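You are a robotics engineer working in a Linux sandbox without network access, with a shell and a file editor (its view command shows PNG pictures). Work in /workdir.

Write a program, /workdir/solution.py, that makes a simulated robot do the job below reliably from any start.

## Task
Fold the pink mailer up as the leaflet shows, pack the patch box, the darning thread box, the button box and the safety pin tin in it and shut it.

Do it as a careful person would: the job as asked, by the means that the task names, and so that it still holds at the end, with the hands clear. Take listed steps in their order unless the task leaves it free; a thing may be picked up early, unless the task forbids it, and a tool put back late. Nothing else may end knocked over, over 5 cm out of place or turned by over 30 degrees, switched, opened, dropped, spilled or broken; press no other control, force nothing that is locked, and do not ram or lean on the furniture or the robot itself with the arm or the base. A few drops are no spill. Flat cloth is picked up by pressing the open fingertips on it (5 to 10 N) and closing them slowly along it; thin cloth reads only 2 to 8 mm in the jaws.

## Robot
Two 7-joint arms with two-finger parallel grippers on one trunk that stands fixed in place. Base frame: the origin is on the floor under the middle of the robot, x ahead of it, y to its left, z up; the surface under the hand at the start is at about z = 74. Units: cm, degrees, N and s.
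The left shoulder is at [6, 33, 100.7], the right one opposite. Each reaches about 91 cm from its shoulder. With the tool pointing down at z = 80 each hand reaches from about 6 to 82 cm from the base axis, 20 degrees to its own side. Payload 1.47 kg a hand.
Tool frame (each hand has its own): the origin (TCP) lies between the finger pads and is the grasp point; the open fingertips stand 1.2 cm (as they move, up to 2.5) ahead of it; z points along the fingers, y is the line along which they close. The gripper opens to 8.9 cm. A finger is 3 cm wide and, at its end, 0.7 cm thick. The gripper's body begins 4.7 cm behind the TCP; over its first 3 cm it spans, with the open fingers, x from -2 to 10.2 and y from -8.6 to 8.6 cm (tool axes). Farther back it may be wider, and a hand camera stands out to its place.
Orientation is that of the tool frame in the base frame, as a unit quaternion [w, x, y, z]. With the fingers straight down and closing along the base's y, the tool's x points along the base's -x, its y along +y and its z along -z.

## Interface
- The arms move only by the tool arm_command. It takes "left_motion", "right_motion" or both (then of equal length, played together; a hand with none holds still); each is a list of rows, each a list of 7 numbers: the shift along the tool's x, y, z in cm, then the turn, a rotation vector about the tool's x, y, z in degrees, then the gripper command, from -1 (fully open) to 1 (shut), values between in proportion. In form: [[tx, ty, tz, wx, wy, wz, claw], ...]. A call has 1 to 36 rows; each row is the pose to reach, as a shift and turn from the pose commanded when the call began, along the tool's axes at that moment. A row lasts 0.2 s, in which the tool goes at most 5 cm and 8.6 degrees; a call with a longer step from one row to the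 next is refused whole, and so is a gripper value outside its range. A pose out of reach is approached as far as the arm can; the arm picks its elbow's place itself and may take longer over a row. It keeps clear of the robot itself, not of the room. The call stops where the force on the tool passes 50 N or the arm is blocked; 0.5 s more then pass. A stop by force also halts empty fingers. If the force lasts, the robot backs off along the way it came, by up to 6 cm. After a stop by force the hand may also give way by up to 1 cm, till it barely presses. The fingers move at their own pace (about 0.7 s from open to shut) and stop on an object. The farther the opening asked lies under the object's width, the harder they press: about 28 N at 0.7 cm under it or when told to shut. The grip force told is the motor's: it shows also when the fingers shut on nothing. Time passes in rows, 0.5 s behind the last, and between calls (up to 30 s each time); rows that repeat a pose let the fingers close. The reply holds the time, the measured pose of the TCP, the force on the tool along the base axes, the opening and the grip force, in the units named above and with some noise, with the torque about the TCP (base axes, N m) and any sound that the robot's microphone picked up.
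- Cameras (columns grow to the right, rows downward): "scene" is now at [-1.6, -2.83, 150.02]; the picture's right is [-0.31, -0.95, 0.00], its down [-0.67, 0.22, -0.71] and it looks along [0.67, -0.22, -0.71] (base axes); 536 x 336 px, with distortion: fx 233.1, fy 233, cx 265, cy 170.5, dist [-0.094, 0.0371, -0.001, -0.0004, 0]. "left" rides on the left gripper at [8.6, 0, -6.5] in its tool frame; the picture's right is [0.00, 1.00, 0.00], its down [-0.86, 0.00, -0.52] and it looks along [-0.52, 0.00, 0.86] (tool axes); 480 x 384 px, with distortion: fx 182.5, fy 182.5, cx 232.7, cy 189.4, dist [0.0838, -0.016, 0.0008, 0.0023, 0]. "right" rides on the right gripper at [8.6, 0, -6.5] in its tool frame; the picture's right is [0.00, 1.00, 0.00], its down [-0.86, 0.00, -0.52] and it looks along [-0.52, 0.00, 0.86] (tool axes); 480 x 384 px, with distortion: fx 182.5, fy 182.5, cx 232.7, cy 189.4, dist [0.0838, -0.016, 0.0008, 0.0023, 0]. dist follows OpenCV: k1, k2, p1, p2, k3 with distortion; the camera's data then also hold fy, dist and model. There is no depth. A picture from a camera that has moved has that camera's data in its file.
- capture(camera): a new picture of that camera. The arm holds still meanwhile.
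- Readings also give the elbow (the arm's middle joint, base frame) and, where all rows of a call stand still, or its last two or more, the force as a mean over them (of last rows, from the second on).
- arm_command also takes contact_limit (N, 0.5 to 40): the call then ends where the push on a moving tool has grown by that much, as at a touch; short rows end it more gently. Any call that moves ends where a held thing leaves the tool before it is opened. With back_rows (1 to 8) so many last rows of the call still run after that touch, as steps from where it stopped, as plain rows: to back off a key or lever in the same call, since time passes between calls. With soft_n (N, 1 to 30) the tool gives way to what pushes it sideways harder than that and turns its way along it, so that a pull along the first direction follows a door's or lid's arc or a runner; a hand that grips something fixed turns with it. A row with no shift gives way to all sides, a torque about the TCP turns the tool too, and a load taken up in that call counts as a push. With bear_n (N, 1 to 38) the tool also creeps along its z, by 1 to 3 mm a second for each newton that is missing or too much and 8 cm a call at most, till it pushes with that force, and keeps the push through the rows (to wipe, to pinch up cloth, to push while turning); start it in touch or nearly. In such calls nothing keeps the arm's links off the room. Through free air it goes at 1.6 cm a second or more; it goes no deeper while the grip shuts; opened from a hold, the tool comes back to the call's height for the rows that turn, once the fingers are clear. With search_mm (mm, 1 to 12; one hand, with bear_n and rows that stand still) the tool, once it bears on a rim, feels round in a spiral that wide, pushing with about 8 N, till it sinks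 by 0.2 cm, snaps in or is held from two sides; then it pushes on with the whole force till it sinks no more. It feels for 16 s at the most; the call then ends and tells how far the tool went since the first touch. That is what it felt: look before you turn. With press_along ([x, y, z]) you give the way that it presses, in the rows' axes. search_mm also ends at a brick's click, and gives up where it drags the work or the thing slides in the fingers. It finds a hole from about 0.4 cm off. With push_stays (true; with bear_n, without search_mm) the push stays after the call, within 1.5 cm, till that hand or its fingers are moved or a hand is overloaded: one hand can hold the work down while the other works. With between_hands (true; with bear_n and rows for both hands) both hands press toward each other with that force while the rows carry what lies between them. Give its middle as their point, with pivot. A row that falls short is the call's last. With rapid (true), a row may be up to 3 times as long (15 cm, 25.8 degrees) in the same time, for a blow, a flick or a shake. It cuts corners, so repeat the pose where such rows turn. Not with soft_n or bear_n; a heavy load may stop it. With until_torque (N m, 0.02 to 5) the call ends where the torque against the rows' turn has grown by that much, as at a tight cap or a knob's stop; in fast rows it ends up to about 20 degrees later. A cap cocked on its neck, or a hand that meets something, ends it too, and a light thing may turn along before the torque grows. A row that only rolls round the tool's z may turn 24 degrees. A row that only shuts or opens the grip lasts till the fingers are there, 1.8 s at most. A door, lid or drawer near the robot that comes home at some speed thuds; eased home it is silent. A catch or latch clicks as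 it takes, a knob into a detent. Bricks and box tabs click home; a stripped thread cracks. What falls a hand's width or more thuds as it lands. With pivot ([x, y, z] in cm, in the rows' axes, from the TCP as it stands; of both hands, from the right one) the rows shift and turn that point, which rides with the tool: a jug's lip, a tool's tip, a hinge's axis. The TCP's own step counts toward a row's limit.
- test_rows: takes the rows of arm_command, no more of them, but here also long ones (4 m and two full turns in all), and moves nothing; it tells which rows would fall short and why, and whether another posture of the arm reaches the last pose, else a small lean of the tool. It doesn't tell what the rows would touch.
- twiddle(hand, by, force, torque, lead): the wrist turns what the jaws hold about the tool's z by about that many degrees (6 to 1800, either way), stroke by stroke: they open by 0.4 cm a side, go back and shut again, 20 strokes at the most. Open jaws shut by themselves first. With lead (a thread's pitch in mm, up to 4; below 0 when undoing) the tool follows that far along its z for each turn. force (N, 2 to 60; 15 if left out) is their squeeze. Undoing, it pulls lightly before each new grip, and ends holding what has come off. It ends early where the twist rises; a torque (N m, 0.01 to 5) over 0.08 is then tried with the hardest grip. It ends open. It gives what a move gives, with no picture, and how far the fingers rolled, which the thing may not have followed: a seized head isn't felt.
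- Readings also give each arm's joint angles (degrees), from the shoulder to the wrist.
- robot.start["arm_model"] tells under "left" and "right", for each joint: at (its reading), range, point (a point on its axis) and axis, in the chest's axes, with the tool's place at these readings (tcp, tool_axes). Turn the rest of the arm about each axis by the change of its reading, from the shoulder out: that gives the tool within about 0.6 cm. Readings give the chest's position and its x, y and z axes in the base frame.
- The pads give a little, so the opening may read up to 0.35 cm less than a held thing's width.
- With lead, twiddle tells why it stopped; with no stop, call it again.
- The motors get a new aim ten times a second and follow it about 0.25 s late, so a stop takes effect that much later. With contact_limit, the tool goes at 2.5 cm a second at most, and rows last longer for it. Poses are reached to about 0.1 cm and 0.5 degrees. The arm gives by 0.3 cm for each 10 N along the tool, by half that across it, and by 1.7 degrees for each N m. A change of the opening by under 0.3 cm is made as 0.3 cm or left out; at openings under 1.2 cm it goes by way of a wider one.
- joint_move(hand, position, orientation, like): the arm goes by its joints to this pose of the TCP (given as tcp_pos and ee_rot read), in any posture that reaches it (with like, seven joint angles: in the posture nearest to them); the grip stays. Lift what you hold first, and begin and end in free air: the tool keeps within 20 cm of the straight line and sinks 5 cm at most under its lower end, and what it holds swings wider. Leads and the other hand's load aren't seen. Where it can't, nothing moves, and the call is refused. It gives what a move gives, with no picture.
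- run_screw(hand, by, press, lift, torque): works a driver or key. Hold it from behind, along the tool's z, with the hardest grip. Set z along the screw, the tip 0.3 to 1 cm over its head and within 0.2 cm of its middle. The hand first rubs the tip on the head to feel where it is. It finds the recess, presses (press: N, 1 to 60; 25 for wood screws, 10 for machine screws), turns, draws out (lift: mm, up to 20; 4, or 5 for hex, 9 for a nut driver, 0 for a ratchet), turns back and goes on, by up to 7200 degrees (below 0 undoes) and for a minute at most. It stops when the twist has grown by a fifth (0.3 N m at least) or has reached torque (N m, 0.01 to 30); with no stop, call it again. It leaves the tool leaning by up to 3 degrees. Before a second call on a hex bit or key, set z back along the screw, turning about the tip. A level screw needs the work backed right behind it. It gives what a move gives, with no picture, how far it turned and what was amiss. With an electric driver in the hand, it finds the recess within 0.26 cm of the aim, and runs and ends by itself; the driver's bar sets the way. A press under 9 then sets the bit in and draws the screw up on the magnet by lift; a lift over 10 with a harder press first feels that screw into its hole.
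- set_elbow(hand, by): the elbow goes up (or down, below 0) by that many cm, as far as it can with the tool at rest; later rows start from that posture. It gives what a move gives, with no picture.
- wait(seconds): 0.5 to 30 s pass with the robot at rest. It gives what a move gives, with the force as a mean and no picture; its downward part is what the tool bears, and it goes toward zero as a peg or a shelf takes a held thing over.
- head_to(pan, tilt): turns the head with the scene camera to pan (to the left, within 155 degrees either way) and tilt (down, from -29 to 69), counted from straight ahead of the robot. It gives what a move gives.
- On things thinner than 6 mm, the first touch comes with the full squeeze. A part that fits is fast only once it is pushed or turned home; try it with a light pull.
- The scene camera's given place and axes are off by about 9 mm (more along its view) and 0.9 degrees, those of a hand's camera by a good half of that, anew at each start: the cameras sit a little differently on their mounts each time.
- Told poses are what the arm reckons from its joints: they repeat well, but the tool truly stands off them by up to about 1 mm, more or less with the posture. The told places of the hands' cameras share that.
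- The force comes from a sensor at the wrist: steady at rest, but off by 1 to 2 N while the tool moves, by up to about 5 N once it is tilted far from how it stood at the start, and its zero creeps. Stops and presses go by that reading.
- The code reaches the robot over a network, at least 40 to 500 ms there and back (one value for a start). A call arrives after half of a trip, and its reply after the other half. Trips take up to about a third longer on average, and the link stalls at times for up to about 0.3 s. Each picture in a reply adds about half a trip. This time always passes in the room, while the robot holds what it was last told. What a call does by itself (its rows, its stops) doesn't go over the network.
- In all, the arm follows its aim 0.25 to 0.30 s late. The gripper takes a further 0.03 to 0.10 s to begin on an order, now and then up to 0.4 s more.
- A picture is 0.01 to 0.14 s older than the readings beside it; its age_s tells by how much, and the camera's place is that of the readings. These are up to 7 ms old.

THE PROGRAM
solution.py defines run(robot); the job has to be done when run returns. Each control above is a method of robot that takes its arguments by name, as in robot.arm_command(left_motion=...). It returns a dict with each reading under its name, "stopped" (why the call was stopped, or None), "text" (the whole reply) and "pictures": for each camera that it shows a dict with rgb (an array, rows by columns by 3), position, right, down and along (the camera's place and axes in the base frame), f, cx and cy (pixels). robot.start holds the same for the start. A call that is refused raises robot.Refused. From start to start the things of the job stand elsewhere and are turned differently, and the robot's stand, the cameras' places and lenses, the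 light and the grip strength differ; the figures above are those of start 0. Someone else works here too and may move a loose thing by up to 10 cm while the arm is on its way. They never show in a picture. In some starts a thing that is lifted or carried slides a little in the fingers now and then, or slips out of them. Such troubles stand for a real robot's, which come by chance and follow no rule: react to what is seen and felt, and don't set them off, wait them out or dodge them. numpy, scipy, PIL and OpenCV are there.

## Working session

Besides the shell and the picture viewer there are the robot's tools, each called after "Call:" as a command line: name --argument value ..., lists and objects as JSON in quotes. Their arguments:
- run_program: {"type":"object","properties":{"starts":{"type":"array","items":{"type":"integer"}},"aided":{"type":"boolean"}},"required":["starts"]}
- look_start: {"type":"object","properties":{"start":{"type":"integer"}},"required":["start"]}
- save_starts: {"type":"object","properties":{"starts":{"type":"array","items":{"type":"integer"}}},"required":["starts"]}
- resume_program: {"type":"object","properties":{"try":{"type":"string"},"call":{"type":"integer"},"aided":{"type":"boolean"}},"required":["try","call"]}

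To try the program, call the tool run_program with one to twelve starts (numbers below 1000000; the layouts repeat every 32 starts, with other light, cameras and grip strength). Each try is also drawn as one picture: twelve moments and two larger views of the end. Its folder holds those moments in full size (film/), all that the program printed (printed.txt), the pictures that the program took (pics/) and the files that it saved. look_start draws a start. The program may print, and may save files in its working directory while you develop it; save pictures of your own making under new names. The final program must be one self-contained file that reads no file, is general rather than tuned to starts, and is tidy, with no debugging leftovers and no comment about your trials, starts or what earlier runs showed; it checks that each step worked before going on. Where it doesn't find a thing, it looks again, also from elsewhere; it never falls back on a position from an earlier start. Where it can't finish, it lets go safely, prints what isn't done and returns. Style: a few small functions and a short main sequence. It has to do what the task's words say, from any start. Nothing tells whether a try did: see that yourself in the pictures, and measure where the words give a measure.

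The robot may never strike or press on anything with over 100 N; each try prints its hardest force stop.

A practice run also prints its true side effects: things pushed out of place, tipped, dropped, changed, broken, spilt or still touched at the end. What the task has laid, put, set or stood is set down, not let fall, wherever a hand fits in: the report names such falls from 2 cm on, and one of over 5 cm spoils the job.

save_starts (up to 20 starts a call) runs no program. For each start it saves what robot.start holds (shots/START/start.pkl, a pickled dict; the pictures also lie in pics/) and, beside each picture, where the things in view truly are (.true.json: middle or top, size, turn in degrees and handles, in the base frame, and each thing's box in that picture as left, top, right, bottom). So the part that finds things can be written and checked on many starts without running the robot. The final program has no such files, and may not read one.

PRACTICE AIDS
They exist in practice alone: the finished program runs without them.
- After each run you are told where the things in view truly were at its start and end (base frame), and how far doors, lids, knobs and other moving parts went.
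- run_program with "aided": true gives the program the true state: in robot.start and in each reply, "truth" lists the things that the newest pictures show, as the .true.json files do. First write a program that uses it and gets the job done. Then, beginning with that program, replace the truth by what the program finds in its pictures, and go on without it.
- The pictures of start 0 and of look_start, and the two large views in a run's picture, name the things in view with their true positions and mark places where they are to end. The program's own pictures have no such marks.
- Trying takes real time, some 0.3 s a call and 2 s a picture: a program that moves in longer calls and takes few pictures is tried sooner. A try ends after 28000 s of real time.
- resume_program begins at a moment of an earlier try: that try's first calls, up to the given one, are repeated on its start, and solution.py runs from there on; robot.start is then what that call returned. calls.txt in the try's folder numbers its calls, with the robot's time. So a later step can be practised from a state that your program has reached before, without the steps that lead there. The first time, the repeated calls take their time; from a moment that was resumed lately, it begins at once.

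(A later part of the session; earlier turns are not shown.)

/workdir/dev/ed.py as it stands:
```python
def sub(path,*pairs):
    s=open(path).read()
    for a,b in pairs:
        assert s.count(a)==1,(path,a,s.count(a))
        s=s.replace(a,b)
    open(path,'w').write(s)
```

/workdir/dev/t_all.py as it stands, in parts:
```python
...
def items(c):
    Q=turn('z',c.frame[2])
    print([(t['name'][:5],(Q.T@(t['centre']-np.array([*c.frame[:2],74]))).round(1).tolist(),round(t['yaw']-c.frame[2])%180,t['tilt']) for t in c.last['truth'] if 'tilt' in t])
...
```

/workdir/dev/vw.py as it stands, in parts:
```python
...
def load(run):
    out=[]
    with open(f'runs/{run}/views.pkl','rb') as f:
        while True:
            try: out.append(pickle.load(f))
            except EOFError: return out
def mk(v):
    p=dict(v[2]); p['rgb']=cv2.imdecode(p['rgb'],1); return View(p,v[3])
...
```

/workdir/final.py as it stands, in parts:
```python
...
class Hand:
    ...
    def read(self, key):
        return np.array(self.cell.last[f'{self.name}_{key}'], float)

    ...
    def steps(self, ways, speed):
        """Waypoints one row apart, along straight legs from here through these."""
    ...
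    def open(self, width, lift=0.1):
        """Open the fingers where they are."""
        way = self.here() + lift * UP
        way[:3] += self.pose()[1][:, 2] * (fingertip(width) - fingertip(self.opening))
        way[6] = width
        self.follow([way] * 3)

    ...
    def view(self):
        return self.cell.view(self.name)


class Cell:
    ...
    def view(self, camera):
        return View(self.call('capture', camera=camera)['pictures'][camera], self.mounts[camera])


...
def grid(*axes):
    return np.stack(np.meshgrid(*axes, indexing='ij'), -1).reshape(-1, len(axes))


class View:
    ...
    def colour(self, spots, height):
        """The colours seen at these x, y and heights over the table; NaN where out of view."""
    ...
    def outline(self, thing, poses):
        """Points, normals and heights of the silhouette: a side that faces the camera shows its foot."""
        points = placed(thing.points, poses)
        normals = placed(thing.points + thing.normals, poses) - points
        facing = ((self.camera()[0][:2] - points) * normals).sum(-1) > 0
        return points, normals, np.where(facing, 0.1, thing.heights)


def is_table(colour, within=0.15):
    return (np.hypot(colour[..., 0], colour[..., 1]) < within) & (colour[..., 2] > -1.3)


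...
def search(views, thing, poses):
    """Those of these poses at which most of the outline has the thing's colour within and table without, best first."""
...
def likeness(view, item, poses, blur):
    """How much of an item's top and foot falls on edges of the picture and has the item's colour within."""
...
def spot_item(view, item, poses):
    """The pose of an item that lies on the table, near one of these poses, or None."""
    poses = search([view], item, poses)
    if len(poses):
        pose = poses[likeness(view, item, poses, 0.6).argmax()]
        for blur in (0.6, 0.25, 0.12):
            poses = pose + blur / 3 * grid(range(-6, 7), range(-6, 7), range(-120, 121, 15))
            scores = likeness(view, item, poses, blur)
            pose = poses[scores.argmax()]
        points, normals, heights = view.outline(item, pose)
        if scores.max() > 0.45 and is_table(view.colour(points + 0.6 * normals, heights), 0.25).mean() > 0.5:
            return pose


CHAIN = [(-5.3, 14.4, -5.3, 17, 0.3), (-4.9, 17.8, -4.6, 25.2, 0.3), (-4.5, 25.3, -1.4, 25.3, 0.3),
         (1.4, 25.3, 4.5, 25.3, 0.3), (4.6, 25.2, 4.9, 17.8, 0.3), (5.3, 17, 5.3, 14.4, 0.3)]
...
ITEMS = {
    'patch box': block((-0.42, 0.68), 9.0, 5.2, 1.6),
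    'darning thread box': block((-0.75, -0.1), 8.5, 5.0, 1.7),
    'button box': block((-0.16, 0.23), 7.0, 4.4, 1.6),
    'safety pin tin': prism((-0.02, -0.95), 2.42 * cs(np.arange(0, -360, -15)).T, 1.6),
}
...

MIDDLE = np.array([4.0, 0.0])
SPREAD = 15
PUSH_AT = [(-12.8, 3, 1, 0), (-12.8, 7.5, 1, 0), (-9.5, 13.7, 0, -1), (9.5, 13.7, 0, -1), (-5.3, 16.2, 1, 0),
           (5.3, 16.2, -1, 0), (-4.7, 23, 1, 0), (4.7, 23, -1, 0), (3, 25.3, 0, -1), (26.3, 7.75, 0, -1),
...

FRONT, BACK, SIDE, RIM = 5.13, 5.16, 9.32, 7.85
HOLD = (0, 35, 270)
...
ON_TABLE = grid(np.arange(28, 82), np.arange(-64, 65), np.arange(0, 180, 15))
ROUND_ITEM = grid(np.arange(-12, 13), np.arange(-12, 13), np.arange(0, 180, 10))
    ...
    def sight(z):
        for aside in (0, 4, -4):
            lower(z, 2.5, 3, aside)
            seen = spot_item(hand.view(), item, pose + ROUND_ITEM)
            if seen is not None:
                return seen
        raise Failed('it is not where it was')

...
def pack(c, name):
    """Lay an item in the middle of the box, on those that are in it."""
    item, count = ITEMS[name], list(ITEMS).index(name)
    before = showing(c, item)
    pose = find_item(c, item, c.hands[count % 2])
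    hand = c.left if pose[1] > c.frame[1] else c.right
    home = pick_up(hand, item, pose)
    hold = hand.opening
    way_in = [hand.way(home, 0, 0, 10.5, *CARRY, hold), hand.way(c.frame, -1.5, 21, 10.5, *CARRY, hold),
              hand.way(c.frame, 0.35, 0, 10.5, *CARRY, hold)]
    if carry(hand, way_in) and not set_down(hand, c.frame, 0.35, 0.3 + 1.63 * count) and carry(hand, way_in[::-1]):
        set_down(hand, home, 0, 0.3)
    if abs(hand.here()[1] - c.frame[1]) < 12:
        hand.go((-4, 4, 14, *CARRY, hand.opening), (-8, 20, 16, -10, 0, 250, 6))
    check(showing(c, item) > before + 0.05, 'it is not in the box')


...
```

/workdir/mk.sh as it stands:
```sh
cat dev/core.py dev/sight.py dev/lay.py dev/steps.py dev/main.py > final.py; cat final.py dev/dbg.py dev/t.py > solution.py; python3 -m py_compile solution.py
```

View /workdir/tmp/m.png

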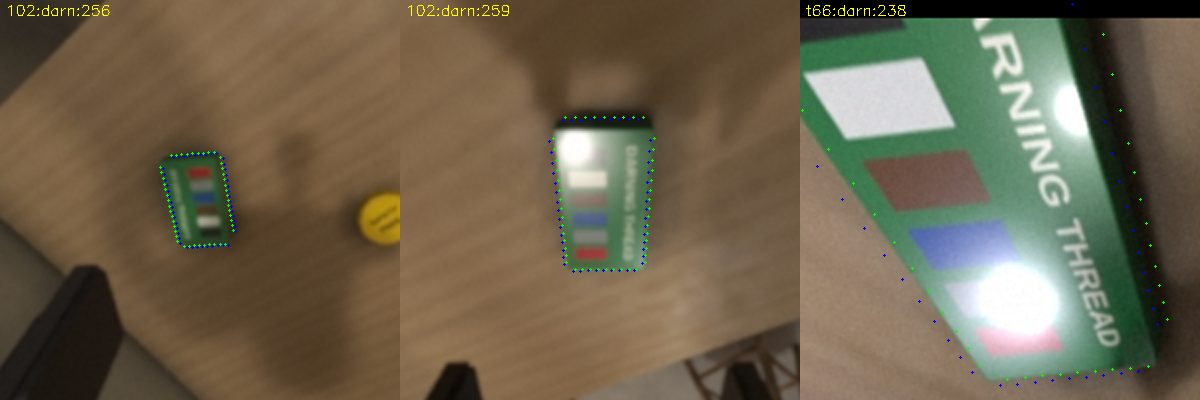

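```bash
cd /workdir && cat > tmp/is.py <<'EOF'
import sys,time; __name__='m'
exec(open('dev/vw.py').read())
np.set_printoptions(precision=2,suppress=True,linewidth=200)
def best(view,item,poses):
    poses=search([view],item,poses); S=[]
    if not len(poses): return None,[0,0,0],0
    pose=poses[likeness(view,item,poses,0.6).argmax()]
    for blur in (0.6,0.25,0.12):
        poses=pose+blur/3*grid(range(-6,7),range(-6,7),range(-120,121,15)); sc=likeness(view,item,poses,blur); pose=poses[sc.argmax()]; S.append(sc.max())
    p,n,h=view.outline(item,pose)
    return pose,S,is_table(view.colour(p+.6*n,h),.25).mean()
T=[];F=[]
for run in sys.argv[1:]:
  for d in sorted(glob.glob(f'runs/{run}*')):
    log=open(d+'/log.txt').read(); V={v[0]:v for v in load(d[5:])}
    for n,it,who in re.findall(r'see#(\d+) (patc|darn|butt|safe) .* (\w+)<',log):
        v=V[int(n)]; w=mk(v)
        for k,o in ITEMS.items():
            t=next((t for t in v[5] if t['name']==k),None)
            if who!='find_item' and not k.startswith(it): continue
            if who!='find_item' and not t: continue
            q,S,a=best(w,o,ON_TABLE if who=='find_item' else np.array([*t['centre'][:2],t['yaw']])+[.4,-.3,3]+ROUND_ITEM)
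            if q is None: continue
            ok=t and np.linalg.norm(q[:2]-t['centre'][:2])<1.5
            if ok and k.startswith(it): T.append((*S,a,k[:4],d[5:],n,who))
            elif not ok: F.append((*S,a,k[:4],d[5:],n,who))
f=lambda r:(np.array(r[:4]).round(2).tolist(),*r[4:])
for j in (0,1,2):
    print(j,'true',[f(r) for r in sorted(T,key=lambda r:r[j])[:3]]); print(j,'false',[f(r) for r in sorted([r for r in F if r[3]>.5],key=lambda r:-r[j])[:3]])
EOF
time python3 tmp/is.py 068 070 071
```

```text
0 true [([0.55, 0.58, 0.52, 0.67], 'darn', '070_start66', '238', 'pick_up'), ([0.61, 0.7, 0.66, 1.0], 'butt', '068_start41', '276', 'pick_up'), ([0.62, 0.74, 0.65, 1.0], 'butt', '071_start67', '297', 'pick_up')]
0 false [([0.67, 0.44, 0.28, 0.78], 'butt', '068_start74', '385', 'find_item'), ([0.65, 0.52, 0.37, 0.57], 'butt', '071_start73', '313', 'find_item'), ([0.65, 0.46, 0.29, 0.78], 'butt', '068_start74', '333', 'find_item')]
1 true [([0.55, 0.58, 0.52, 0.67], 'darn', '070_start66', '238', 'pick_up'), ([0.68, 0.66, 0.61, 0.6], 'patc', '070_start106', '270', 'pick_up'), ([0.7, 0.67, 0.57, 1.0], 'safe', '068_start70', '302', 'pick_up')]
1 false [([0.65, 0.52, 0.37, 0.57], 'butt', '071_start73', '313', 'find_item'), ([0.64, 0.47, 0.3, 0.75], 'butt', '068_start74', '300', 'find_item'), ([0.65, 0.46, 0.29, 0.78], 'butt', '068_start74', '333', 'find_item')]
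2 true [([0.91, 0.79, 0.51, 1.0], 'darn', '071_start102', '256', 'find_item'), ([0.55, 0.58, 0.52, 0.67], 'darn', '070_start66', '238', 'pick_up'), ([0.92, 0.82, 0.56, 1.0], 'darn', '071_start102', '285', 'find_item')]
2 false [([0.65, 0.52, 0.37, 0.57], 'butt', '071_start73', '313', 'find_item'), ([0.52, 0.43, 0.36, 0.82], 'butt', '070_start67', '274', 'find_item'), ([0.51, 0.41, 0.35, 0.7], 'butt', '070_start106', '344', 'find_item')]
real	4m7.649s
user	4m3.810s
sys	0m2.977s
```

```bash
cd /workdir && python3 - <<'EOF'
exec(open('dev/ed.py').read())
sub('dev/sight.py',("""        pose = poses[likeness(view, item, poses, 0.6).argmax()]
        for blur in (0.6, 0.25, 0.12):
            poses = pose + blur / 3 * grid(range(-6, 7), range(-6, 7), range(-120, 121, 15))
            scores = likeness(view, item, poses, blur)
            pose = poses[scores.argmax()]
        points, normals, heights = view.outline(item, pose)
        if scores.max() > 0.45 and is_table(view.colour(points + 0.6 * normals, heights), 0.25).mean() > 0.5:
            return pose
""","""        pose, best = poses[likeness(view, item, poses, 0.6).argmax()], []
        for blur in (0.6, 0.25, 0.12):
            poses = pose + blur / 3 * grid(range(-6, 7), range(-6, 7), range(-120, 121, 15))
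            scores = likeness(view, item, poses, blur)
            pose = poses[scores.argmax()]
            best.append(scores.max())
        points, normals, heights = view.outline(item, pose)
        if np.mean(best[1:]) > 0.49 and is_table(view.colour(points + 0.6 * normals, heights), 0.25).mean() > 0.5:
            return pose
"""))
sub('dev/steps.py',("before + 0.05,","before + 0.07,"))
EOF
cat mk.sh; sh mk.sh; head -20 final.py; ls start0/pics; ls *.png tmp/*.png 2>/dev/null | head -20
```

```text
cat dev/core.py dev/sight.py dev/lay.py dev/steps.py dev/main.py > final.py; cat final.py dev/dbg.py dev/t.py > solution.py; python3 -m py_compile solution.py
import re
from collections import namedtuple
from contextlib import suppress

import cv2
import numpy as np
from scipy.ndimage import map_coordinates
from scipy.optimize import least_squares
from scipy.spatial.transform import Rotation

TABLE = 74.0
DOWN = np.diag([-1.0, 1.0, -1.0])
UP = np.eye(7)[2]
POSTURE = (0, -10, 0, 130, 20, 65, -80)
OVER_BLANK, BEFORE_BOX = (-1, 25, 19, 0, 35, 270), (-10, 17, 19, 0, 30, 270)


class Failed(Exception):
    """A step did not have its effect."""

000_left.json
000_left.png
000_right.json
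000_right.png
000_scene.json
000_scene.png
tmp/a.png
tmp/b.png
tmp/m.png
tmp/o.png
tmp/s0.png
tmp/sh0.png
tmp/sh1.png
tmp/top0.png
tmp/top1.png
```

```bash
cd /workdir && python3 - <<'EOF'
exec(open('dev/ed.py').read())
sub('dev/core.py',("import re\nfrom collections",'''"""Fold the pink mailer as its leaflet shows, pack the four items in it and shut it.

Lengths are in cm and angles in degrees. Places on the mailer are given in its own frame: the origin lies on the
table under the middle of its base, x points toward the lid and y to the side of the hand that does the work.
"""
import re
from collections'''))
sub('dev/lay.py',("MIDDLE = np.array([4.0, 0.0])\nSPREAD = 15\n","# The blank's centre of friction, its radius of friction, and edges to push on: (x, y, way x, way y).\nMIDDLE, SPREAD = np.array([4.0, 0.0]), 15\n"))
sub('dev/sight.py',("CHAIN = [","# Edges that show while the mailer is flat, while its sides are still flat, and once it stands.\nCHAIN = ["))
sub('dev/steps.py',("FRONT, BACK, SIDE, RIM = ","# How far the creases round the base lie from its middle, and the height of the walls.\nFRONT, BACK, SIDE, RIM = "))
EOF
sh mk.sh; grep -n "#" final.py; awk 'length>120' final.py; python3 - <<'EOF'
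import ast,re
src=open('/workdir/final.py').read(); t=ast.parse(src)
names=[n.name for n in ast.walk(t) if isinstance(n,(ast.FunctionDef,ast.ClassDef))]+[x.id for n in t.body if isinstance(n,ast.Assign) for g in n.targets for x in ast.walk(g) if isinstance(x,ast.Name)]
print('unused',[n for n in names if len(re.findall(r'\b'+n+r'\b',src))<2])
print(sorted([(n.end_lineno-n.lineno+1,n.name) for n in ast.walk(t) if isinstance(n,ast.FunctionDef)])[-5:])
import cv2
im=cv2.imread('/workdir/runs/070_start67/film/'+sorted(__import__('os').listdir('/workdir/runs/070_start67/film'))[-1]); print(im.shape)
EOF
cp final.py solution.py
```

```text
199:# ---------------------------------------------------------------- seeing
393:# Edges that show while the mailer is flat, while its sides are still flat, and once it stands.
440:# ---------------------------------------------------------------- laying the blank square
442:# The blank's centre of friction, its radius of friction, and edges to push on: (x, y, way x, way y).
557:# ---------------------------------------------------------------- front and back walls
559:# How far the creases round the base lie from its middle, and the height of the walls.
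662:# ---------------------------------------------------------------- ears and side walls
755:# ---------------------------------------------------------------- packing
860:# ---------------------------------------------------------------- the lid
956:# ---------------------------------------------------------------- the job
unused ['run']
[(18, 'lift_front_edge'), (20, 'shut_lid'), (21, 'raise_back'), (22, 'best_push'), (27, 'pick_up')]
(400, 640, 3)
```

Call:
run_program --starts '[1000,1001,1002,1003,1004,1005,1006,1007,1008,1009,1010,1011]'

```text
start 1000: the program ran to its end; ended at 891 s after 430 calls; force stops 0; side effects: none; picture: runs/072_start1000/film.png
truly, at the start (base frame, cm): pink mailer middle [52.8, -9.2, 74.1], turned -67.0 degrees; patch box middle [62.5, 29.8, 74.8], turned 28.0 degrees; pink mailer inside top [53.1, -9.0, 74.3], turned -67.0 degrees; darning thread box middle [46.7, -41.0, 74.8], turned 103.0 degrees; button box middle [46.0, 34.3, 74.8], turned 72.0 degrees; safety pin tin middle [61.1, -39.0, 74.8], turned -25.0 degrees; pink mailer left inner wall middle [44.4, 10.6, 74.1], turned to 0.0 degrees (shut 90.0, open 0.0); pink mailer left wall top middle [46.0, 6.9, 74.1], turned to 0.0 degrees (shut 90.0, open 0.0); pink mailer left outer wall middle [47.6, 3.0, 74.1], turned to -0.0 degrees (shut 90.0, open 0.0); pink mailer left back ear middle [56.5, 4.7, 74.1], turned to 0.0 degrees (shut 90.0, open 0.0); pink mailer left front ear middle [40.2, -2.2, 74.1], turned to -0.0 degrees (shut 90.0, open 0.0); pink mailer right front ear middle [49.0, -23.0, 74.1], turned to -0.0 degrees (shut 90.0, open 0.0); pink mailer front wall middle [44.5, -12.7, 74.1], turned to 0.0 degrees (shut 90.0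, open 0.0); pink mailer left lid wing middle [64.8, 7.9, 74.1], turned to 0.0 degrees (shut 90.0, open 0.0); pink mailer right outer wall middle [57.9, -21.3, 74.1], turned to -0.0 degrees (shut 90.0, open 0.0); pink mailer right wall top middle [59.6, -25.2, 74.1], turned to 0.0 degrees (shut 90.0, open 0.0)
truly, at the end (base frame, cm): pink mailer right wall top middle [44.6, -13.8, 81.9], turned to 88.4 degrees (shut 90.0, open 0.0); pink mailer left wall top middle [45.7, 4.2, 81.9], turned to 86.4 degrees (shut 90.0, open 0.0); pink mailer right outer wall middle [44.6, -14.2, 78.0], turned to 89.7 degrees (shut 90.0, open 0.0); pink mailer right lid wing middle [44.9, -13.0, 78.8], turned to 90.6 degrees (shut 90.0, open 0.0); pink mailer left outer wall middle [45.7, 4.5, 78.0], turned to 89.7 degrees (shut 90.0, open 0.0); pink mailer right inner wall middle [44.6, -13.5, 78.1], turned to 91.0 degrees (shut 90.0, open 0.0); pink mailer left lid wing middle [45.9, 3.2, 78.8], turned to 92.5 degrees (shut 90.0, open 0.0); pink mailer left inner wall middle [45.7, 3.8, 78.1], turned to 93.0 degrees (shut 90.0, open 0.0); pink mailer lid middle [45.2, -4.8, 81.6], turned to 91.4 degrees (shut 90.0, open 0.0); pink mailer front wall middle [40.0, -4.5, 78.0], turned to 89.3 degrees (shut 90.0, open 0.0); pink mailer tuck flap middle [40.3, -4.5, 77.9], turned to 88.3 degrees (shut 90.0, open 0.0); pink mailer back wall middle [50.2, -5.2, 78.0], turned to 91.0 degrees (shut 90.0, open 0.0)
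truly, parts that move: pink mailer left inner wall turns from 90 (shut) to 0 (open) degrees: 0 at the start, 0 to 110.5 on the way, 93 at the end; pink mailer left wall top turns from 90 (shut) to 0 (open) degrees: 0 at the start, 0 to 95.7 on the way, 86.4 at the end; pink mailer left outer wall turns from 90 (shut) to 0 (open) degrees: -0 at the start, -0 to 90.3 on the way, 89.7 at the end; pink mailer left back ear turns from 90 (shut) to 0 (open) degrees: 0 at the start, -69.4 to 144.9 on the way, 89.5 at the end; pink mailer left front ear turns from 90 (shut) to 0 (open) degrees: -0 at the start, -23.8 to 149.7 on the way, 89.5 at the end; pink mailer right front ear turns from 90 (shut) to 0 (open) degrees: -0 at the start, -23.8 to 145.7 on the way, 89.5 at the end; pink mailer front wall turns from 90 (shut) to 0 (open) degrees: 0 at the start, -0.1 to 146.8 on the way, 89.3 at the end; pink mailer left lid wing turns from 90 (shut) to 0 (open) degrees: 0 at the start, -0.5 to 161.1 on the way, 92.5 at the end
The mailer is folded, packed and shut.

start 1001: the program ran to its end; ended at 815 s after 413 calls; force stops 0; side effects: none; picture: runs/072_start1001/film.png
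truly, at the start (base frame, cm): pink mailer middle [51.8, 10.0, 74.1], turned -90.0 degrees; patch box middle [64.0, 49.4, 74.8], turned -63.0 degrees; pink mailer inside top [52.2, 10.0, 74.3], turned -90.0 degrees; darning thread box middle [46.7, -27.6, 74.8], turned -97.0 degrees; button box middle [50.3, 41.7, 74.8], turned -167.0 degrees; safety pin tin middle [57.9, -24.0, 74.8], turned -49.0 degrees; pink mailer left front ear middle [42.9, 21.3, 74.1], turned to -0.0 degrees (shut 90.0, open 0.0); pink mailer left outer wall middle [51.8, 23.2, 74.1], turned to -0.0 degrees (shut 90.0, open 0.0); pink mailer left wall top middle [51.8, 27.4, 74.1], turned to 0.0 degrees (shut 90.0, open 0.0); pink mailer front wall middle [42.8, 10.0, 74.1], turned to -0.0 degrees (shut 90.0, open 0.0); pink mailer right front ear middle [42.9, -1.3, 74.1], turned to -0.0 degrees (shut 90.0, open 0.0); pink mailer left inner wall middle [51.8, 31.5, 74.1], turned to 0.0 degrees (shut 90.0, open 0.0); pink mailer right wall top middle [51.8, -7.4, 74.1], turned to 0.0 degrees (shut 90.0, open 0.0); pink mailer right inner wall middle [51.8, -11.5, 74.1], turned to 0.0 degrees (shut 90.0, open 0.0); pink mailer right outer wall middle [51.8, -3.2, 74.1], turned to -0.0 degrees (shut 90.0, open 0.0); pink mailer left back ear middle [60.7, 21.3, 74.1], turned to 0.0 degrees (shut 90.0, open 0.0)
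truly, at the end (base frame, cm): pink mailer right wall top middle [45.2, -0.3, 81.9], turned to 88.3 degrees (shut 90.0, open 0.0); pink mailer left wall top middle [45.5, 17.7, 81.9], turned to 87.6 degrees (shut 90.0, open 0.0); pink mailer right outer wall middle [45.2, -0.7, 78.0], turned to 89.7 degrees (shut 90.0, open 0.0); pink mailer right lid wing middle [45.5, 0.5, 78.8], turned to 91.2 degrees (shut 90.0, open 0.0); pink mailer right inner wall middle [45.2, 0.0, 78.1], turned to 91.1 degrees (shut 90.0, open 0.0); pink mailer left outer wall middle [45.5, 18.0, 78.0], turned to 89.7 degrees (shut 90.0, open 0.0); pink mailer left lid wing middle [45.8, 16.8, 78.8], turned to 91.5 degrees (shut 90.0, open 0.0); pink mailer left inner wall middle [45.5, 17.3, 78.1], turned to 91.8 degrees (shut 90.0, open 0.0); pink mailer lid middle [45.4, 8.7, 81.6], turned to 91.5 degrees (shut 90.0, open 0.0); pink mailer front wall middle [40.2, 8.8, 78.0], turned to 89.3 degrees (shut 90.0, open 0.0); pink mailer tuck flap middle [40.5, 8.8, 77.9], turned to 88.2 degrees (shut 90.0, open 0.0); pink mailer back wall middle [50.4, 8.6, 78.0], turned to 91.0 degrees (shut 90.0, open 0.0)
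truly, parts that move: pink mailer left front ear turns from 90 (shut) to 0 (open) degrees: -0 at the start, -26 to 150.5 on the way, 89.5 at the end; pink mailer left outer wall turns from 90 (shut) to 0 (open) degrees: -0 at the start, -0 to 90 on the way, 89.7 at the end; pink mailer left wall top turns from 90 (shut) to 0 (open) degrees: 0 at the start, 0 to 95.3 on the way, 87.6 at the end; pink mailer front wall turns from 90 (shut) to 0 (open) degrees: -0 at the start, -0.1 to 147.7 on the way, 89.3 at the end; pink mailer right front ear turns from 90 (shut) to 0 (open) degrees: -0 at the start, -26 to 149 on the way, 89.5 at the end; pink mailer left inner wall turns from 90 (shut) to 0 (open) degrees: 0 at the start, 0 to 109.7 on the way, 91.8 at the end; pink mailer right wall top turns from 90 (shut) to 0 (open) degrees: 0 at the start, -1 to 97.9 on the way, 88.3 at the end; pink mailer right inner wall turns from 90 (shut) to 0 (open) degrees: 0 at the start, 0 to 108.9 on the way, 91.1 at the end
The mailer is folded, packed and shut.

start 1002: the program ran to its end; ended at 980 s after 459 calls; force stops 0; side effects: none; picture: runs/072_start1002/film.png
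truly, at the start (base frame, cm): pink mailer middle [63.2, -5.9, 74.1], turned 21.0 degrees; patch box middle [69.2, 37.5, 74.8], turned 140.0 degrees; pink mailer inside top [63.0, -5.5, 74.3], turned 21.0 degrees; darning thread box middle [51.2, -31.4, 74.8], turned -28.0 degrees; button box middle [58.6, 36.3, 74.8], turned -165.0 degrees; safety pin tin middle [64.1, -32.3, 74.8], turned -32.0 degrees; pink mailer left lid wing middle [46.6, 6.8, 74.1], turned to 0.0 degrees (shut 90.0, open 0.0); pink mailer tuck flap middle [53.8, 18.7, 74.1], turned to -0.0 degrees (shut 90.0, open 0.0); pink mailer lid middle [56.8, 10.8, 74.1], turned to -0.0 degrees (shut 90.0, open 0.0); pink mailer left back ear middle [49.5, -1.6, 74.1], turned to 0.0 degrees (shut 90.0, open 0.0); pink mailer left inner wall middle [43.1, -13.5, 74.1], turned to 0.0 degrees (shut 90.0, open 0.0); pink mailer back wall middle [60.0, 2.6, 74.1], turned to -0.0 degrees (shut 90.0, open 0.0); pink mailer left wall top middle [46.9, -12.0, 74.1], turned to 0.0 degrees (shut 90.0, open 0.0); pink mailer left outer wall middle [50.8, -10.5, 74.1], turned to -0.0 degrees (shut 90.0, open 0.0); pink mailer left front ear middle [55.8, -18.1, 74.1], turned to -0.0 degrees (shut 90.0, open 0.0); pink mailer right lid wing middle [67.2, 14.6, 74.1], turned to 0.0 degrees (shut 90.0, open 0.0)
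truly, at the end (base frame, cm): pink mailer right wall top middle [49.6, -6.2, 81.9], turned to 87.4 degrees (shut 90.0, open 0.0); pink mailer left wall top middle [50.3, 11.9, 81.9], turned to 88.2 degrees (shut 90.0, open 0.0); pink mailer right outer wall middle [49.6, -6.5, 78.0], turned to 89.7 degrees (shut 90.0, open 0.0); pink mailer right lid wing middle [49.9, -5.2, 78.8], turned to 92.3 degrees (shut 90.0, open 0.0); pink mailer left outer wall middle [50.3, 12.2, 78.0], turned to 89.7 degrees (shut 90.0, open 0.0); pink mailer left lid wing middle [50.5, 10.9, 78.8], turned to 92.5 degrees (shut 90.0, open 0.0); pink mailer lid middle [50.0, 2.9, 81.6], turned to 91.5 degrees (shut 90.0, open 0.0); pink mailer front wall middle [44.7, 3.0, 78.0], turned to 89.3 degrees (shut 90.0, open 0.0); pink mailer tuck flap middle [45.0, 3.0, 77.9], turned to 88.2 degrees (shut 90.0, open 0.0); pink mailer back wall middle [55.0, 2.7, 78.0], turned to 91.0 degrees (shut 90.0, open 0.0)
truly, parts that move: pink mailer left lid wing turns from 90 (shut) to 0 (open) degrees: 0 at the start, 0 to 160.8 on the way, 92.5 at the end; pink mailer tuck flap turns from 90 (shut) to 0 (open) degrees: -0 at the start, -0 to 126.6 on the way, 88.2 at the end; pink mailer lid turns from 90 (shut) to 0 (open) degrees: -0 at the start, -0.5 to 91.5 on the way, 91.5 at the end; pink mailer left back ear turns from 90 (shut) to 0 (open) degrees: 0 at the start, -69.6 to 146.3 on the way, 89.5 at the end; pink mailer left inner wall turns from 90 (shut) to 0 (open) degrees: 0 at the start, 0 to 108.8 on the way, 91.2 at the end; pink mailer back wall turns from 90 (shut) to 0 (open) degrees: -0 at the start, -0 to 160.2 on the way, 91 at the end; pink mailer left wall top turns from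 90 (shut) to 0 (open) degrees: 0 at the start, 0 to 97.2 on the way, 88.2 at the end; pink mailer left outer wall turns from 90 (shut) to 0 (open) degrees: -0 at the start, -0 to 90.1 on the way, 89.7 at the end
The mailer is folded, packed and shut.

start 1003: the program ran to its end; ended at 813 s after 419 calls; force stops 0; side effects: none; picture: runs/072_start1003/film.png
truly, at the start (base frame, cm): pink mailer middle [51.9, -3.1, 74.1], turned -94.0 degrees; patch box middle [59.3, 35.9, 74.8], turned 36.0 degrees; pink mailer inside top [52.3, -3.1, 74.3], turned -94.0 degrees; darning thread box middle [51.4, -37.2, 74.8], turned 140.0 degrees; button box middle [48.5, 31.4, 74.8], turned 149.0 degrees; safety pin tin middle [63.1, -39.1, 74.8], turned -49.0 degrees; pink mailer right inner wall middle [50.3, -24.5, 74.1], turned to 0.0 degrees (shut 90.0, open 0.0); pink mailer right wall top middle [50.6, -20.4, 74.1], turned to 0.0 degrees (shut 90.0, open 0.0); pink mailer right outer wall middle [50.9, -16.2, 74.1], turned to -0.0 degrees (shut 90.0, open 0.0); pink mailer right back ear middle [59.9, -14.9, 74.1], turned to 0.0 degrees (shut 90.0, open 0.0); pink mailer right front ear middle [42.2, -13.7, 74.1], turned to -0.0 degrees (shut 90.0, open 0.0); pink mailer right lid wing middle [68.8, -15.3, 74.1], turned to 0.0 degrees (shut 90.0, open 0.0); pink mailer left inner wall middle [53.4, 18.4, 74.1], turned to 0.0 degrees (shut 90.0, open 0.0); pink mailer back wall middle [60.9, -3.7, 74.1], turned to -0.0 degrees (shut 90.0, open 0.0); pink mailer left wall top middle [53.1, 14.3, 74.1], turned to 0.0 degrees (shut 90.0, open 0.0); pink mailer left front ear middle [43.9, 8.8, 74.1], turned to -0.0 degrees (shut 90.0,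 open 0.0)
truly, at the end (base frame, cm): pink mailer right wall top middle [45.7, -11.6, 81.9], turned to 89.1 degrees (shut 90.0, open 0.0); pink mailer left wall top middle [45.8, 6.4, 81.9], turned to 86.3 degrees (shut 90.0, open 0.0); pink mailer right outer wall middle [45.7, -11.9, 78.0], turned to 89.7 degrees (shut 90.0, open 0.0); pink mailer right lid wing middle [46.0, -10.7, 78.8], turned to 91.7 degrees (shut 90.0, open 0.0); pink mailer right inner wall middle [45.7, -11.2, 78.1], turned to 90.4 degrees (shut 90.0, open 0.0); pink mailer left outer wall middle [45.8, 6.8, 78.0], turned to 89.7 degrees (shut 90.0, open 0.0); pink mailer left lid wing middle [46.1, 5.6, 78.8], turned to 90.6 degrees (shut 90.0, open 0.0); pink mailer left inner wall middle [45.8, 6.1, 78.1], turned to 93.1 degrees (shut 90.0, open 0.0); pink mailer lid middle [45.8, -2.6, 81.6], turned to 91.5 degrees (shut 90.0, open 0.0); pink mailer front wall middle [40.6, -2.6, 78.0], turned to 89.3 degrees (shut 90.0, open 0.0); pink mailer tuck flap middle [40.9, -2.6, 77.9], turned to 88.2 degrees (shut 90.0, open 0.0); pink mailer back wall middle [50.9, -2.6, 78.0], turned to 91.0 degrees (shut 90.0, open 0.0)
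truly, parts that move: pink mailer right inner wall turns from 90 (shut) to 0 (open) degrees: 0 at the start, 0 to 110.2 on the way, 90.4 at the end; pink mailer right wall top turns from 90 (shut) to 0 (open) degrees: 0 at the start, -0.9 to 98.2 on the way, 89.1 at the end; pink mailer right outer wall turns from 90 (shut) to 0 (open) degrees: -0 at the start, -0 to 90.3 on the way, 89.7 at the end; pink mailer right back ear turns from 90 (shut) to 0 (open) degrees: 0 at the start, -68.4 to 145 on the way, 89.5 at the end; pink mailer right front ear turns from 90 (shut) to 0 (open) degrees: -0 at the start, -25 to 152.1 on the way, 89.5 at the end; pink mailer right lid wing turns from 90 (shut) to 0 (open) degrees: 0 at the start, 0 to 160.1 on the way, 91.7 at the end; pink mailer left inner wall turns from 90 (shut) to 0 (open) degrees: 0 at the start, -0.1 to 110 on the way, 93.1 at the end; pink mailer back wall turns from 90 (shut) to 0 (open) degrees: -0 at the start, -0 to 159.6 on the way, 91 at the end
The mailer is folded, packed and shut.

start 1004: the program ran to its end; ended at 1116 s after 509 calls; force stops 0; side effects: none; picture: runs/072_start1004/film.png
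truly, at the start (base frame, cm): pink mailer middle [70.4, -1.2, 74.1], turned 93.0 degrees; patch box middle [67.2, 38.4, 74.8], turned -88.0 degrees; pink mailer inside top [70.0, -1.3, 74.3], turned 93.0 degrees; darning thread box middle [52.9, -35.5, 74.8], turned -124.0 degrees; button box middle [54.8, 32.5, 74.8], turned -89.0 degrees; safety pin tin middle [67.4, -32.1, 74.8], turned -156.0 degrees; pink mailer right lid wing middle [52.0, 8.7, 74.1], turned to 0.0 degrees (shut 90.0, open 0.0); pink mailer right back ear middle [60.9, 9.5, 74.1], turned to 0.0 degrees (shut 90.0, open 0.0); pink mailer tuck flap middle [44.1, -2.8, 74.1], turned to -0.0 degrees (shut 90.0, open 0.0); pink mailer lid middle [52.5, -2.3, 74.1], turned to -0.0 degrees (shut 90.0, open 0.0); pink mailer left lid wing middle [53.3, -13.3, 74.1], turned to 0.0 degrees (shut 90.0, open 0.0); pink mailer back wall middle [61.4, -1.8, 74.1], turned to -0.0 degrees (shut 90.0, open 0.0); pink mailer right wall top middle [69.3, 16.1, 74.1], turned to 0.0 degrees (shut 90.0, open 0.0); pink mailer right inner wall middle [69.1, 20.2, 74.1], turned to 0.0 degrees (shut 90.0, open 0.0); pink mailer right outer wall middle [69.6, 11.9, 74.1], turned to -0.0 degrees (shut 90.0, open 0.0); pink mailer left back ear middle [62.2, -13.0, 74.1], turned to 0.0 degrees (shut 90.0, open 0.0)
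truly, at the end (base frame, cm): pink mailer right wall top middle [49.2, -9.2, 81.9], turned to 87.7 degrees (shut 90.0, open 0.0); pink mailer left wall top middle [50.4, 8.8, 81.9], turned to 86.9 degrees (shut 90.0, open 0.0); pink mailer right outer wall middle [49.2, -9.5, 78.0], turned to 89.7 degrees (shut 90.0, open 0.0); pink mailer right lid wing middle [49.5, -8.3, 78.8], turned to 93.0 degrees (shut 90.0, open 0.0); pink mailer left outer wall middle [50.4, 9.1, 78.0], turned to 89.7 degrees (shut 90.0, open 0.0); pink mailer left lid wing middle [50.6, 7.9, 78.8], turned to 91.7 degrees (shut 90.0, open 0.0); pink mailer left inner wall middle [50.3, 8.4, 78.1], turned to 92.5 degrees (shut 90.0, open 0.0); pink mailer lid middle [49.8, -0.2, 81.6], turned to 91.5 degrees (shut 90.0, open 0.0); pink mailer front wall middle [44.6, 0.1, 78.0], turned to 89.3 degrees (shut 90.0, open 0.0); pink mailer tuck flap middle [44.9, 0.1, 77.9], turned to 88.2 degrees (shut 90.0, open 0.0); pink mailer back wall middle [54.9, -0.5, 78.0], turned to 91.0 degrees (shut 90.0, open 0.0)
truly, parts that move: pink mailer right lid wing turns from 90 (shut) to 0 (open) degrees: 0 at the start, 0 to 161.2 on the way, 93 at the end; pink mailer right back ear turns from 90 (shut) to 0 (open) degrees: 0 at the start, -70.7 to 147.9 on the way, 89.5 at the end; pink mailer tuck flap turns from 90 (shut) to 0 (open) degrees: -0 at the start, -0.1 to 126.2 on the way, 88.2 at the end; pink mailer lid turns from 90 (shut) to 0 (open) degrees: -0 at the start, -0.5 to 91.5 on the way, 91.5 at the end; pink mailer left lid wing turns from 90 (shut) to 0 (open) degrees: 0 at the start, 0 to 159.2 on the way, 91.7 at the end; pink mailer back wall turns from 90 (shut) to 0 (open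) degrees: -0 at the start, -0 to 160.4 on the way, 91 at the end; pink mailer right wall top turns from 90 (shut) to 0 (open) degrees: 0 at the start, -1 to 98.1 on the way, 87.7 at the end; pink mailer right inner wall turns from 90 (shut) to 0 (open) degrees: 0 at the start, 0 to 109.5 on the way, 91.8 at the end
The mailer is folded, packed and shut.

start 1005: the program ran to its end; ended at 1016 s after 469 calls; force stops 0; side effects: none; picture: runs/072_start1005/film.png
truly, at the start (base frame, cm): pink mailer middle [58.9, -7.7, 74.1], turned 137.0 degrees; patch box middle [63.9, 19.6, 74.8], turned -3.0 degrees; pink mailer inside top [58.6, -8.0, 74.3], turned 137.0 degrees; darning thread box middle [50.5, -42.3, 74.8], turned -96.0 degrees; button box middle [48.5, 20.1, 74.8], turned 155.0 degrees; safety pin tin middle [63.5, -40.6, 74.8], turned -173.0 degrees; pink mailer right inner wall middle [43.2, 6.9, 74.1], turned to 0.0 degrees (shut 90.0, open 0.0); pink mailer right wall top middle [46.2, 4.1, 74.1], turned to 0.0 degrees (shut 90.0, open 0.0); pink mailer tuck flap middle [40.9, -27.0, 74.1], turned to -0.0 degrees (shut 90.0, open 0.0); pink mailer right outer wall middle [49.3, 1.3, 74.1], turned to -0.0 degrees (shut 90.0, open 0.0); pink mailer lid middle [46.7, -20.8, 74.1], turned to -0.0 degrees (shut 90.0, open 0.0); pink mailer right front ear middle [56.7, 6.4, 74.1], turned to -0.0 degrees (shut 90.0, open 0.0); pink mailer right lid wing middle [38.8, -13.1, 74.1], turned to 0.0 degrees (shut 90.0, open 0.0); pink mailer right back ear middle [44.6, -6.5, 74.1], turned to 0.0 degrees (shut 90.0, open 0.0); pink mailer left lid wing middle [54.9, -28.2, 74.1], turned to 0.0 degrees (shut 90.0, open 0.0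); pink mailer back wall middle [52.8, -14.3, 74.1], turned to -0.0 degrees (shut 90.0, open 0.0)
truly, at the end (base frame, cm): pink mailer right wall top middle [46.9, -20.2, 81.9], turned to 86.1 degrees (shut 90.0, open 0.0); pink mailer left wall top middle [48.8, -2.2, 81.9], turned to 87.9 degrees (shut 90.0, open 0.0); pink mailer right outer wall middle [46.8, -20.5, 78.0], turned to 89.7 degrees (shut 90.0, open 0.0); pink mailer right lid wing middle [47.3, -19.2, 78.9], turned to 94.4 degrees (shut 90.0, open 0.0); pink mailer right inner wall middle [46.9, -19.8, 78.1], turned to 93.4 degrees (shut 90.0, open 0.0); pink mailer left outer wall middle [48.8, -1.9, 78.0], turned to 89.7 degrees (shut 90.0, open 0.0); pink mailer left lid wing middle [48.9, -3.2, 78.9], turned to 93.0 degrees (shut 90.0, open 0.0); pink mailer lid middle [47.9, -11.2, 81.7], turned to 90.8 degrees (shut 90.0, open 0.0); pink mailer tuck flap middle [43.0, -10.7, 78.1], turned to 88.9 degrees (shut 90.0, open 0.0); pink mailer front wall middle [42.7, -10.7, 78.0], turned to 89.6 degrees (shut 90.0, open 0.0); pink mailer back wall middle [52.9, -11.7, 78.0], turned to 90.7 degrees (shut 90.0, open 0.0)
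truly, parts that move: pink mailer right inner wall turns from 90 (shut) to 0 (open) degrees: 0 at the start, 0 to 110.4 on the way, 93.4 at the end; pink mailer right wall top turns from 90 (shut) to 0 (open) degrees: 0 at the start, -1 to 97.9 on the way, 86.1 at the end; pink mailer tuck flap turns from 90 (shut) to 0 (open) degrees: -0 at the start, -0 to 114.7 on the way, 88.9 at the end; pink mailer right outer wall turns from 90 (shut) to 0 (open) degrees: -0 at the start, -0 to 90.3 on the way, 89.7 at the end; pink mailer lid turns from 90 (shut) to 0 (open) degrees: -0 at the start, -0.7 to 90.8 on the way, 90.8 at the end; pink mailer right front ear turns from 90 (shut) to 0 (open) degrees: -0 at the start, -27.8 to 150 on the way, 89.5 at the end; pink mailer right lid wing turns from 90 (shut) to 0 (open) degrees: 0 at the start, 0 to 164.4 on the way, 94.4 at the end; pink mailer right back ear turns from 90 (shut) to 0 (open) degrees: 0 at the start, -69.6 to 145 on the way, 89.5 at the end
The mailer is folded, packed and shut.

start 1006: the program ran to its end; ended at 925 s after 429 calls; force stops 0; side effects: none; picture: runs/072_start1006/film.png
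truly, at the start (base frame, cm): pink mailer middle [54.1, -8.2, 74.1], turned -146.0 degrees; patch box middle [59.3, 27.4, 74.8], turned -71.0 degrees; pink mailer inside top [54.3, -8.5, 74.3], turned -146.0 degrees; darning thread box middle [41.1, -44.3, 74.8], turned 76.0 degrees; button box middle [45.2, 20.1, 74.8], turned 164.0 degrees; safety pin tin middle [52.6, -40.5, 74.8], turned 69.0 degrees; pink mailer right inner wall middle [36.2, -20.1, 74.1], turned to 0.0 degrees (shut 90.0, open 0.0); pink mailer right wall top middle [39.6, -17.8, 74.1], turned to 0.0 degrees (shut 90.0, open 0.0); pink mailer front wall middle [49.1, -0.7, 74.1], turned to 0.0 degrees (shut 90.0, open 0.0); pink mailer left front ear middle [58.6, 5.4, 74.1], turned to -0.0 degrees (shut 90.0, open 0.0); pink mailer right outer wall middle [43.1, -15.5, 74.1], turned to -0.0 degrees (shut 90.0, open 0.0); pink mailer right back ear middle [49.6, -21.8, 74.1], turned to 0.0 degrees (shut 90.0, open 0.0); pink mailer right front ear middle [39.8, -7.1, 74.1], turned to -0.0 degrees (shut 90.0, open 0.0); pink mailer right lid wing middle [54.8, -29.0, 74.1], turned to 0.0 degrees (shut 90.0, open 0.0); pink mailer left outer wall middle [65.1, -0.9, 74.1], turned to -0.0 degrees (shut 90.0, open 0.0); pink mailer back wall middle [59.1, -15.7, 74.1], turned to -0.0 degrees (shut 90.0, open 0.0)
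truly, at the end (base frame, cm): pink mailer right wall top middle [47.2, -20.0, 81.9], turned to 88.7 degrees (shut 90.0, open 0.0); pink mailer left wall top middle [47.4, -1.9, 81.9], turned to 85.7 degrees (shut 90.0, open 0.0); pink mailer right outer wall middle [47.2, -20.3, 78.0], turned to 89.7 degrees (shut 90.0, open 0.0); pink mailer right lid wing middle [47.5, -19.0, 78.8], turned to 93.8 degrees (shut 90.0, open 0.0); pink mailer right inner wall middle [47.2, -19.6, 78.1], turned to 90.7 degrees (shut 90.0, open 0.0); pink mailer left outer wall middle [47.4, -1.6, 78.0], turned to 89.7 degrees (shut 90.0, open 0.0); pink mailer left lid wing middle [47.6, -2.8, 78.8], turned to 91.4 degrees (shut 90.0, open 0.0); pink mailer left inner wall middle [47.4, -2.3, 78.1], turned to 93.7 degrees (shut 90.0, open 0.0); pink mailer lid middle [47.3, -10.9, 81.6], turned to 91.5 degrees (shut 90.0, open 0.0); pink mailer front wall middle [42.1, -10.9, 78.0], turned to 89.3 degrees (shut 90.0, open 0.0); pink mailer tuck flap middle [42.4, -10.9, 77.9], turned to 88.2 degrees (shut 90.0, open 0.0); pink mailer back wall middle [52.4, -11.0, 78.0], turned to 91.0 degrees (shut 90.0, open 0.0)
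truly, parts that move: pink mailer right inner wall turns from 90 (shut) to 0 (open) degrees: 0 at the start, 0 to 110.2 on the way, 90.7 at the end; pink mailer right wall top turns from 90 (shut) to 0 (open) degrees: 0 at the start, -1 to 98.1 on the way, 88.7 at the end; pink mailer front wall turns from 90 (shut) to 0 (open) degrees: 0 at the start, 0 to 147.5 on the way, 89.3 at the end; pink mailer left front ear turns from 90 (shut) to 0 (open) degrees: -0 at the start, -25.5 to 148.9 on the way, 89.5 at the end; pink mailer right outer wall turns from 90 (shut) to 0 (open) degrees: -0 at the start, -0 to 90.3 on the way, 89.7 at the end; pink mailer right back ear turns from 90 (shut) to 0 (open) degrees: 0 at the start, -69.8 to 144.3 on the way, 89.5 at the end; pink mailer right front ear turns from 90 (shut) to 0 (open) degrees: -0 at the start, -25.5 to 149.1 on the way, 89.5 at the end; pink mailer right lid wing turns from 90 (shut) to 0 (open) degrees: 0 at the start, 0 to 162.7 on the way, 93.8 at the end
The mailer is folded, packed and shut.

start 1007: the program ran to its end; ended at 993 s after 430 calls; force stops 0; side effects: none; picture: runs/072_start1007/film.png
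truly, at the start (base frame, cm): pink mailer middle [56.7, 1.1, 74.1], turned -61.0 degrees; patch box middle [69.6, 31.5, 74.8], turned 116.0 degrees; pink mailer inside top [57.1, 1.3, 74.3], turned -61.0 degrees; darning thread box middle [53.6, -37.4, 74.8], turned -97.0 degrees; button box middle [58.5, 25.1, 74.8], turned 58.0 degrees; safety pin tin middle [69.1, -41.7, 74.8], turned 70.0 degrees; pink mailer left inner wall middle [46.4, 20.0, 74.1], turned to 0.0 degrees (shut 90.0, open 0.0); pink mailer left wall top middle [48.4, 16.4, 74.1], turned to 0.0 degrees (shut 90.0, open 0.0); pink mailer left outer wall middle [50.4, 12.7, 74.1], turned to -0.0 degrees (shut 90.0, open 0.0); pink mailer left front ear middle [43.5, 6.8, 74.1], turned to -0.0 degrees (shut 90.0, open 0.0); pink mailer left back ear middle [59.1, 15.2, 74.1], turned to 0.0 degrees (shut 90.0, open 0.0); pink mailer right front ear middle [54.3, -13.0, 74.1], turned to -0.0 degrees (shut 90.0, open 0.0); pink mailer front wall middle [48.8, -3.2, 74.1], turned to -0.0 degrees (shut 90.0, open 0.0); pink mailer right inner wall middle [67.0, -17.8, 74.1], turned to 0.0 degrees (shut 90.0, open 0.0); pink mailer right wall top middle [65.0, -14.2, 74.1], turned to 0.0 degrees (shut 90.0, open 0.0); pink mailer right outer wall middle [63.0, -10.5, 74.1], turned to -0.0 degrees (shut 90.0, open 0.0)
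truly, at the end (base frame, cm): pink mailer right wall top middle [50.9, -13.8, 81.9], turned to 89.1 degrees (shut 90.0, open 0.0); pink mailer left wall top middle [50.9, 4.2, 81.9], turned to 87.3 degrees (shut 90.0, open 0.0); pink mailer right outer wall middle [50.9, -14.1, 78.0], turned to 89.7 degrees (shut 90.0, open 0.0); pink mailer right lid wing middle [51.2, -12.8, 78.8], turned to 92.7 degrees (shut 90.0, open 0.0); pink mailer left outer wall middle [50.9, 4.6, 78.0], turned to 89.7 degrees (shut 90.0, open 0.0); pink mailer left lid wing middle [51.1, 3.3, 78.8], turned to 92.6 degrees (shut 90.0, open 0.0); pink mailer lid middle [50.9, -4.8, 81.6], turned to 91.4 degrees (shut 90.0, open 0.0); pink mailer front wall middle [45.7, -4.8, 78.0], turned to 89.3 degrees (shut 90.0, open 0.0); pink mailer tuck flap middle [46.0, -4.8, 77.9], turned to 88.3 degrees (shut 90.0, open 0.0); pink mailer back wall middle [56.0, -4.8, 78.0], turned to 91.0 degrees (shut 90.0, open 0.0)
truly, parts that move: pink mailer left inner wall turns from 90 (shut) to 0 (open) degrees: 0 at the start, 0 to 109.2 on the way, 92.1 at the end; pink mailer left wall top turns from 90 (shut) to 0 (open) degrees: 0 at the start, 0 to 95.3 on the way, 87.3 at the end; pink mailer left outer wall turns from 90 (shut) to 0 (open) degrees: -0 at the start, -0 to 90.3 on the way, 89.7 at the end; pink mailer left front ear turns from 90 (shut) to 0 (open) degrees: -0 at the start, -25.4 to 153.6 on the way, 89.5 at the end; pink mailer left back ear turns from 90 (shut) to 0 (open) degrees: 0 at the start, -69.7 to 143.7 on the way, 89.5 at the end; pink mailer right front ear turns from 90 (shut) to 0 (open) degrees: -0 at the start, -25.4 to 149.7 on the way, 89.5 at the end; pink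 mailer front wall turns from 90 (shut) to 0 (open) degrees: -0 at the start, -0.3 to 147.4 on the way, 89.3 at the end; pink mailer right inner wall turns from 90 (shut) to 0 (open) degrees: 0 at the start, 0 to 110 on the way, 90.4 at the end
The mailer is folded, packed and shut.

start 1008: the program ran to its end; ended at 877 s after 449 calls; force stops 0; side effects: none; picture: runs/072_start1008/film.png
truly, at the start (base frame, cm): pink mailer middle [50.7, -16.0, 74.2], turned -137.0 degrees; patch box middle [58.2, 23.4, 74.8], turned -105.0 degrees; pink mailer inside top [50.9, -16.2, 74.3], turned -137.0 degrees; darning thread box middle [42.5, -45.4, 74.8], turned -52.0 degrees; button box middle [42.9, 21.3, 74.8], turned 102.0 degrees; safety pin tin middle [53.6, -43.0, 74.8], turned -27.0 degrees; pink mailer right lid wing middle [54.6, -36.4, 74.2], turned to -0.0 degrees (shut 90.0, open 0.0); pink mailer right back ear middle [48.4, -30.1, 74.2], turned to -0.0 degrees (shut 90.0, open 0.0); pink mailer right inner wall middle [34.9, -30.5, 74.2], turned to -0.0 degrees (shut 90.0, open 0.0); pink mailer right wall top middle [37.9, -27.8, 74.2], turned to -0.0 degrees (shut 90.0, open 0.0); pink mailer right outer wall middle [41.0, -24.9, 74.2], turned to -0.0 degrees (shut 90.0, open 0.0); pink mailer lid middle [62.8, -29.1, 74.2], turned to 0.0 degrees (shut 90.0, open 0.0); pink mailer back wall middle [56.8, -22.6, 74.2], turned to -0.0 degrees (shut 90.0, open 0.0); pink mailer tuck flap middle [68.5, -35.3, 74.1], turned to 0.0 degrees (shut 90.0, open 0.0); pink mailer front wall middle [44.6, -9.4, 74.2], turned to -0.0 degrees (shut 90.0, open 0.0); pink mailer left front ear middle [52.9, -1.8, 74.2], turned to -0.0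 degrees (shut 90.0, open 0.0)
truly, at the end (base frame, cm): pink mailer right wall top middle [45.7, -20.6, 81.9], turned to 86.7 degrees (shut 90.0, open 0.0); pink mailer left wall top middle [45.6, -2.6, 81.9], turned to 87.0 degrees (shut 90.0, open 0.0); pink mailer right outer wall middle [45.7, -20.9, 78.0], turned to 89.7 degrees (shut 90.0, open 0.0); pink mailer right lid wing middle [46.0, -19.7, 78.8], turned to 91.9 degrees (shut 90.0, open 0.0); pink mailer right inner wall middle [45.7, -20.2, 78.1], turned to 92.7 degrees (shut 90.0, open 0.0); pink mailer left outer wall middle [45.6, -2.2, 78.0], turned to 89.7 degrees (shut 90.0, open 0.0); pink mailer left lid wing middle [45.9, -3.5, 78.8], turned to 92.1 degrees (shut 90.0, open 0.0); pink mailer lid middle [45.7, -11.6, 81.6], turned to 91.5 degrees (shut 90.0, open 0.0); pink mailer front wall middle [40.4, -11.6, 78.0], turned to 89.3 degrees (shut 90.0, open 0.0); pink mailer tuck flap middle [40.7, -11.6, 77.9], turned to 88.2 degrees (shut 90.0, open 0.0); pink mailer back wall middle [50.7, -11.6, 78.0], turned to 91.0 degrees (shut 90.0, open 0.0)
truly, parts that move: pink mailer right lid wing turns from 90 (shut) to 0 (open) degrees: -0 at the start, -0 to 160.2 on the way, 91.9 at the end; pink mailer right back ear turns from 90 (shut) to 0 (open) degrees: -0 at the start, -67.3 to 150.6 on the way, 89.5 at the end; pink mailer right inner wall turns from 90 (shut) to 0 (open) degrees: -0 at the start, -0 to 106.8 on the way, 92.7 at the end; pink mailer right wall top turns from 90 (shut) to 0 (open) degrees: -0 at the start, -1 to 98.2 on the way, 86.7 at the end; pink mailer right outer wall turns from 90 (shut) to 0 (open) degrees: -0 at the start, -0 to 90.2 on the way, 89.7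 at the end; pink mailer lid turns from 90 (shut) to 0 (open) degrees: 0 at the start, -0.6 to 91.5 on the way, 91.5 at the end; pink mailer back wall turns from 90 (shut) to 0 (open) degrees: -0 at the start, -0 to 160.1 on the way, 91 at the end; pink mailer tuck flap turns from 90 (shut) to 0 (open) degrees: 0 at the start, -0.2 to 124.9 on the way, 88.2 at the end
An item slipped out of the fingers.
Trouble trying to pack the safety pin tin: it is not in the box.
The mailer is folded, packed and shut.

start 1009: the program ran to its end; ended at 952 s after 421 calls; force stops 0; side effects: none; picture: runs/072_start1009/film.png
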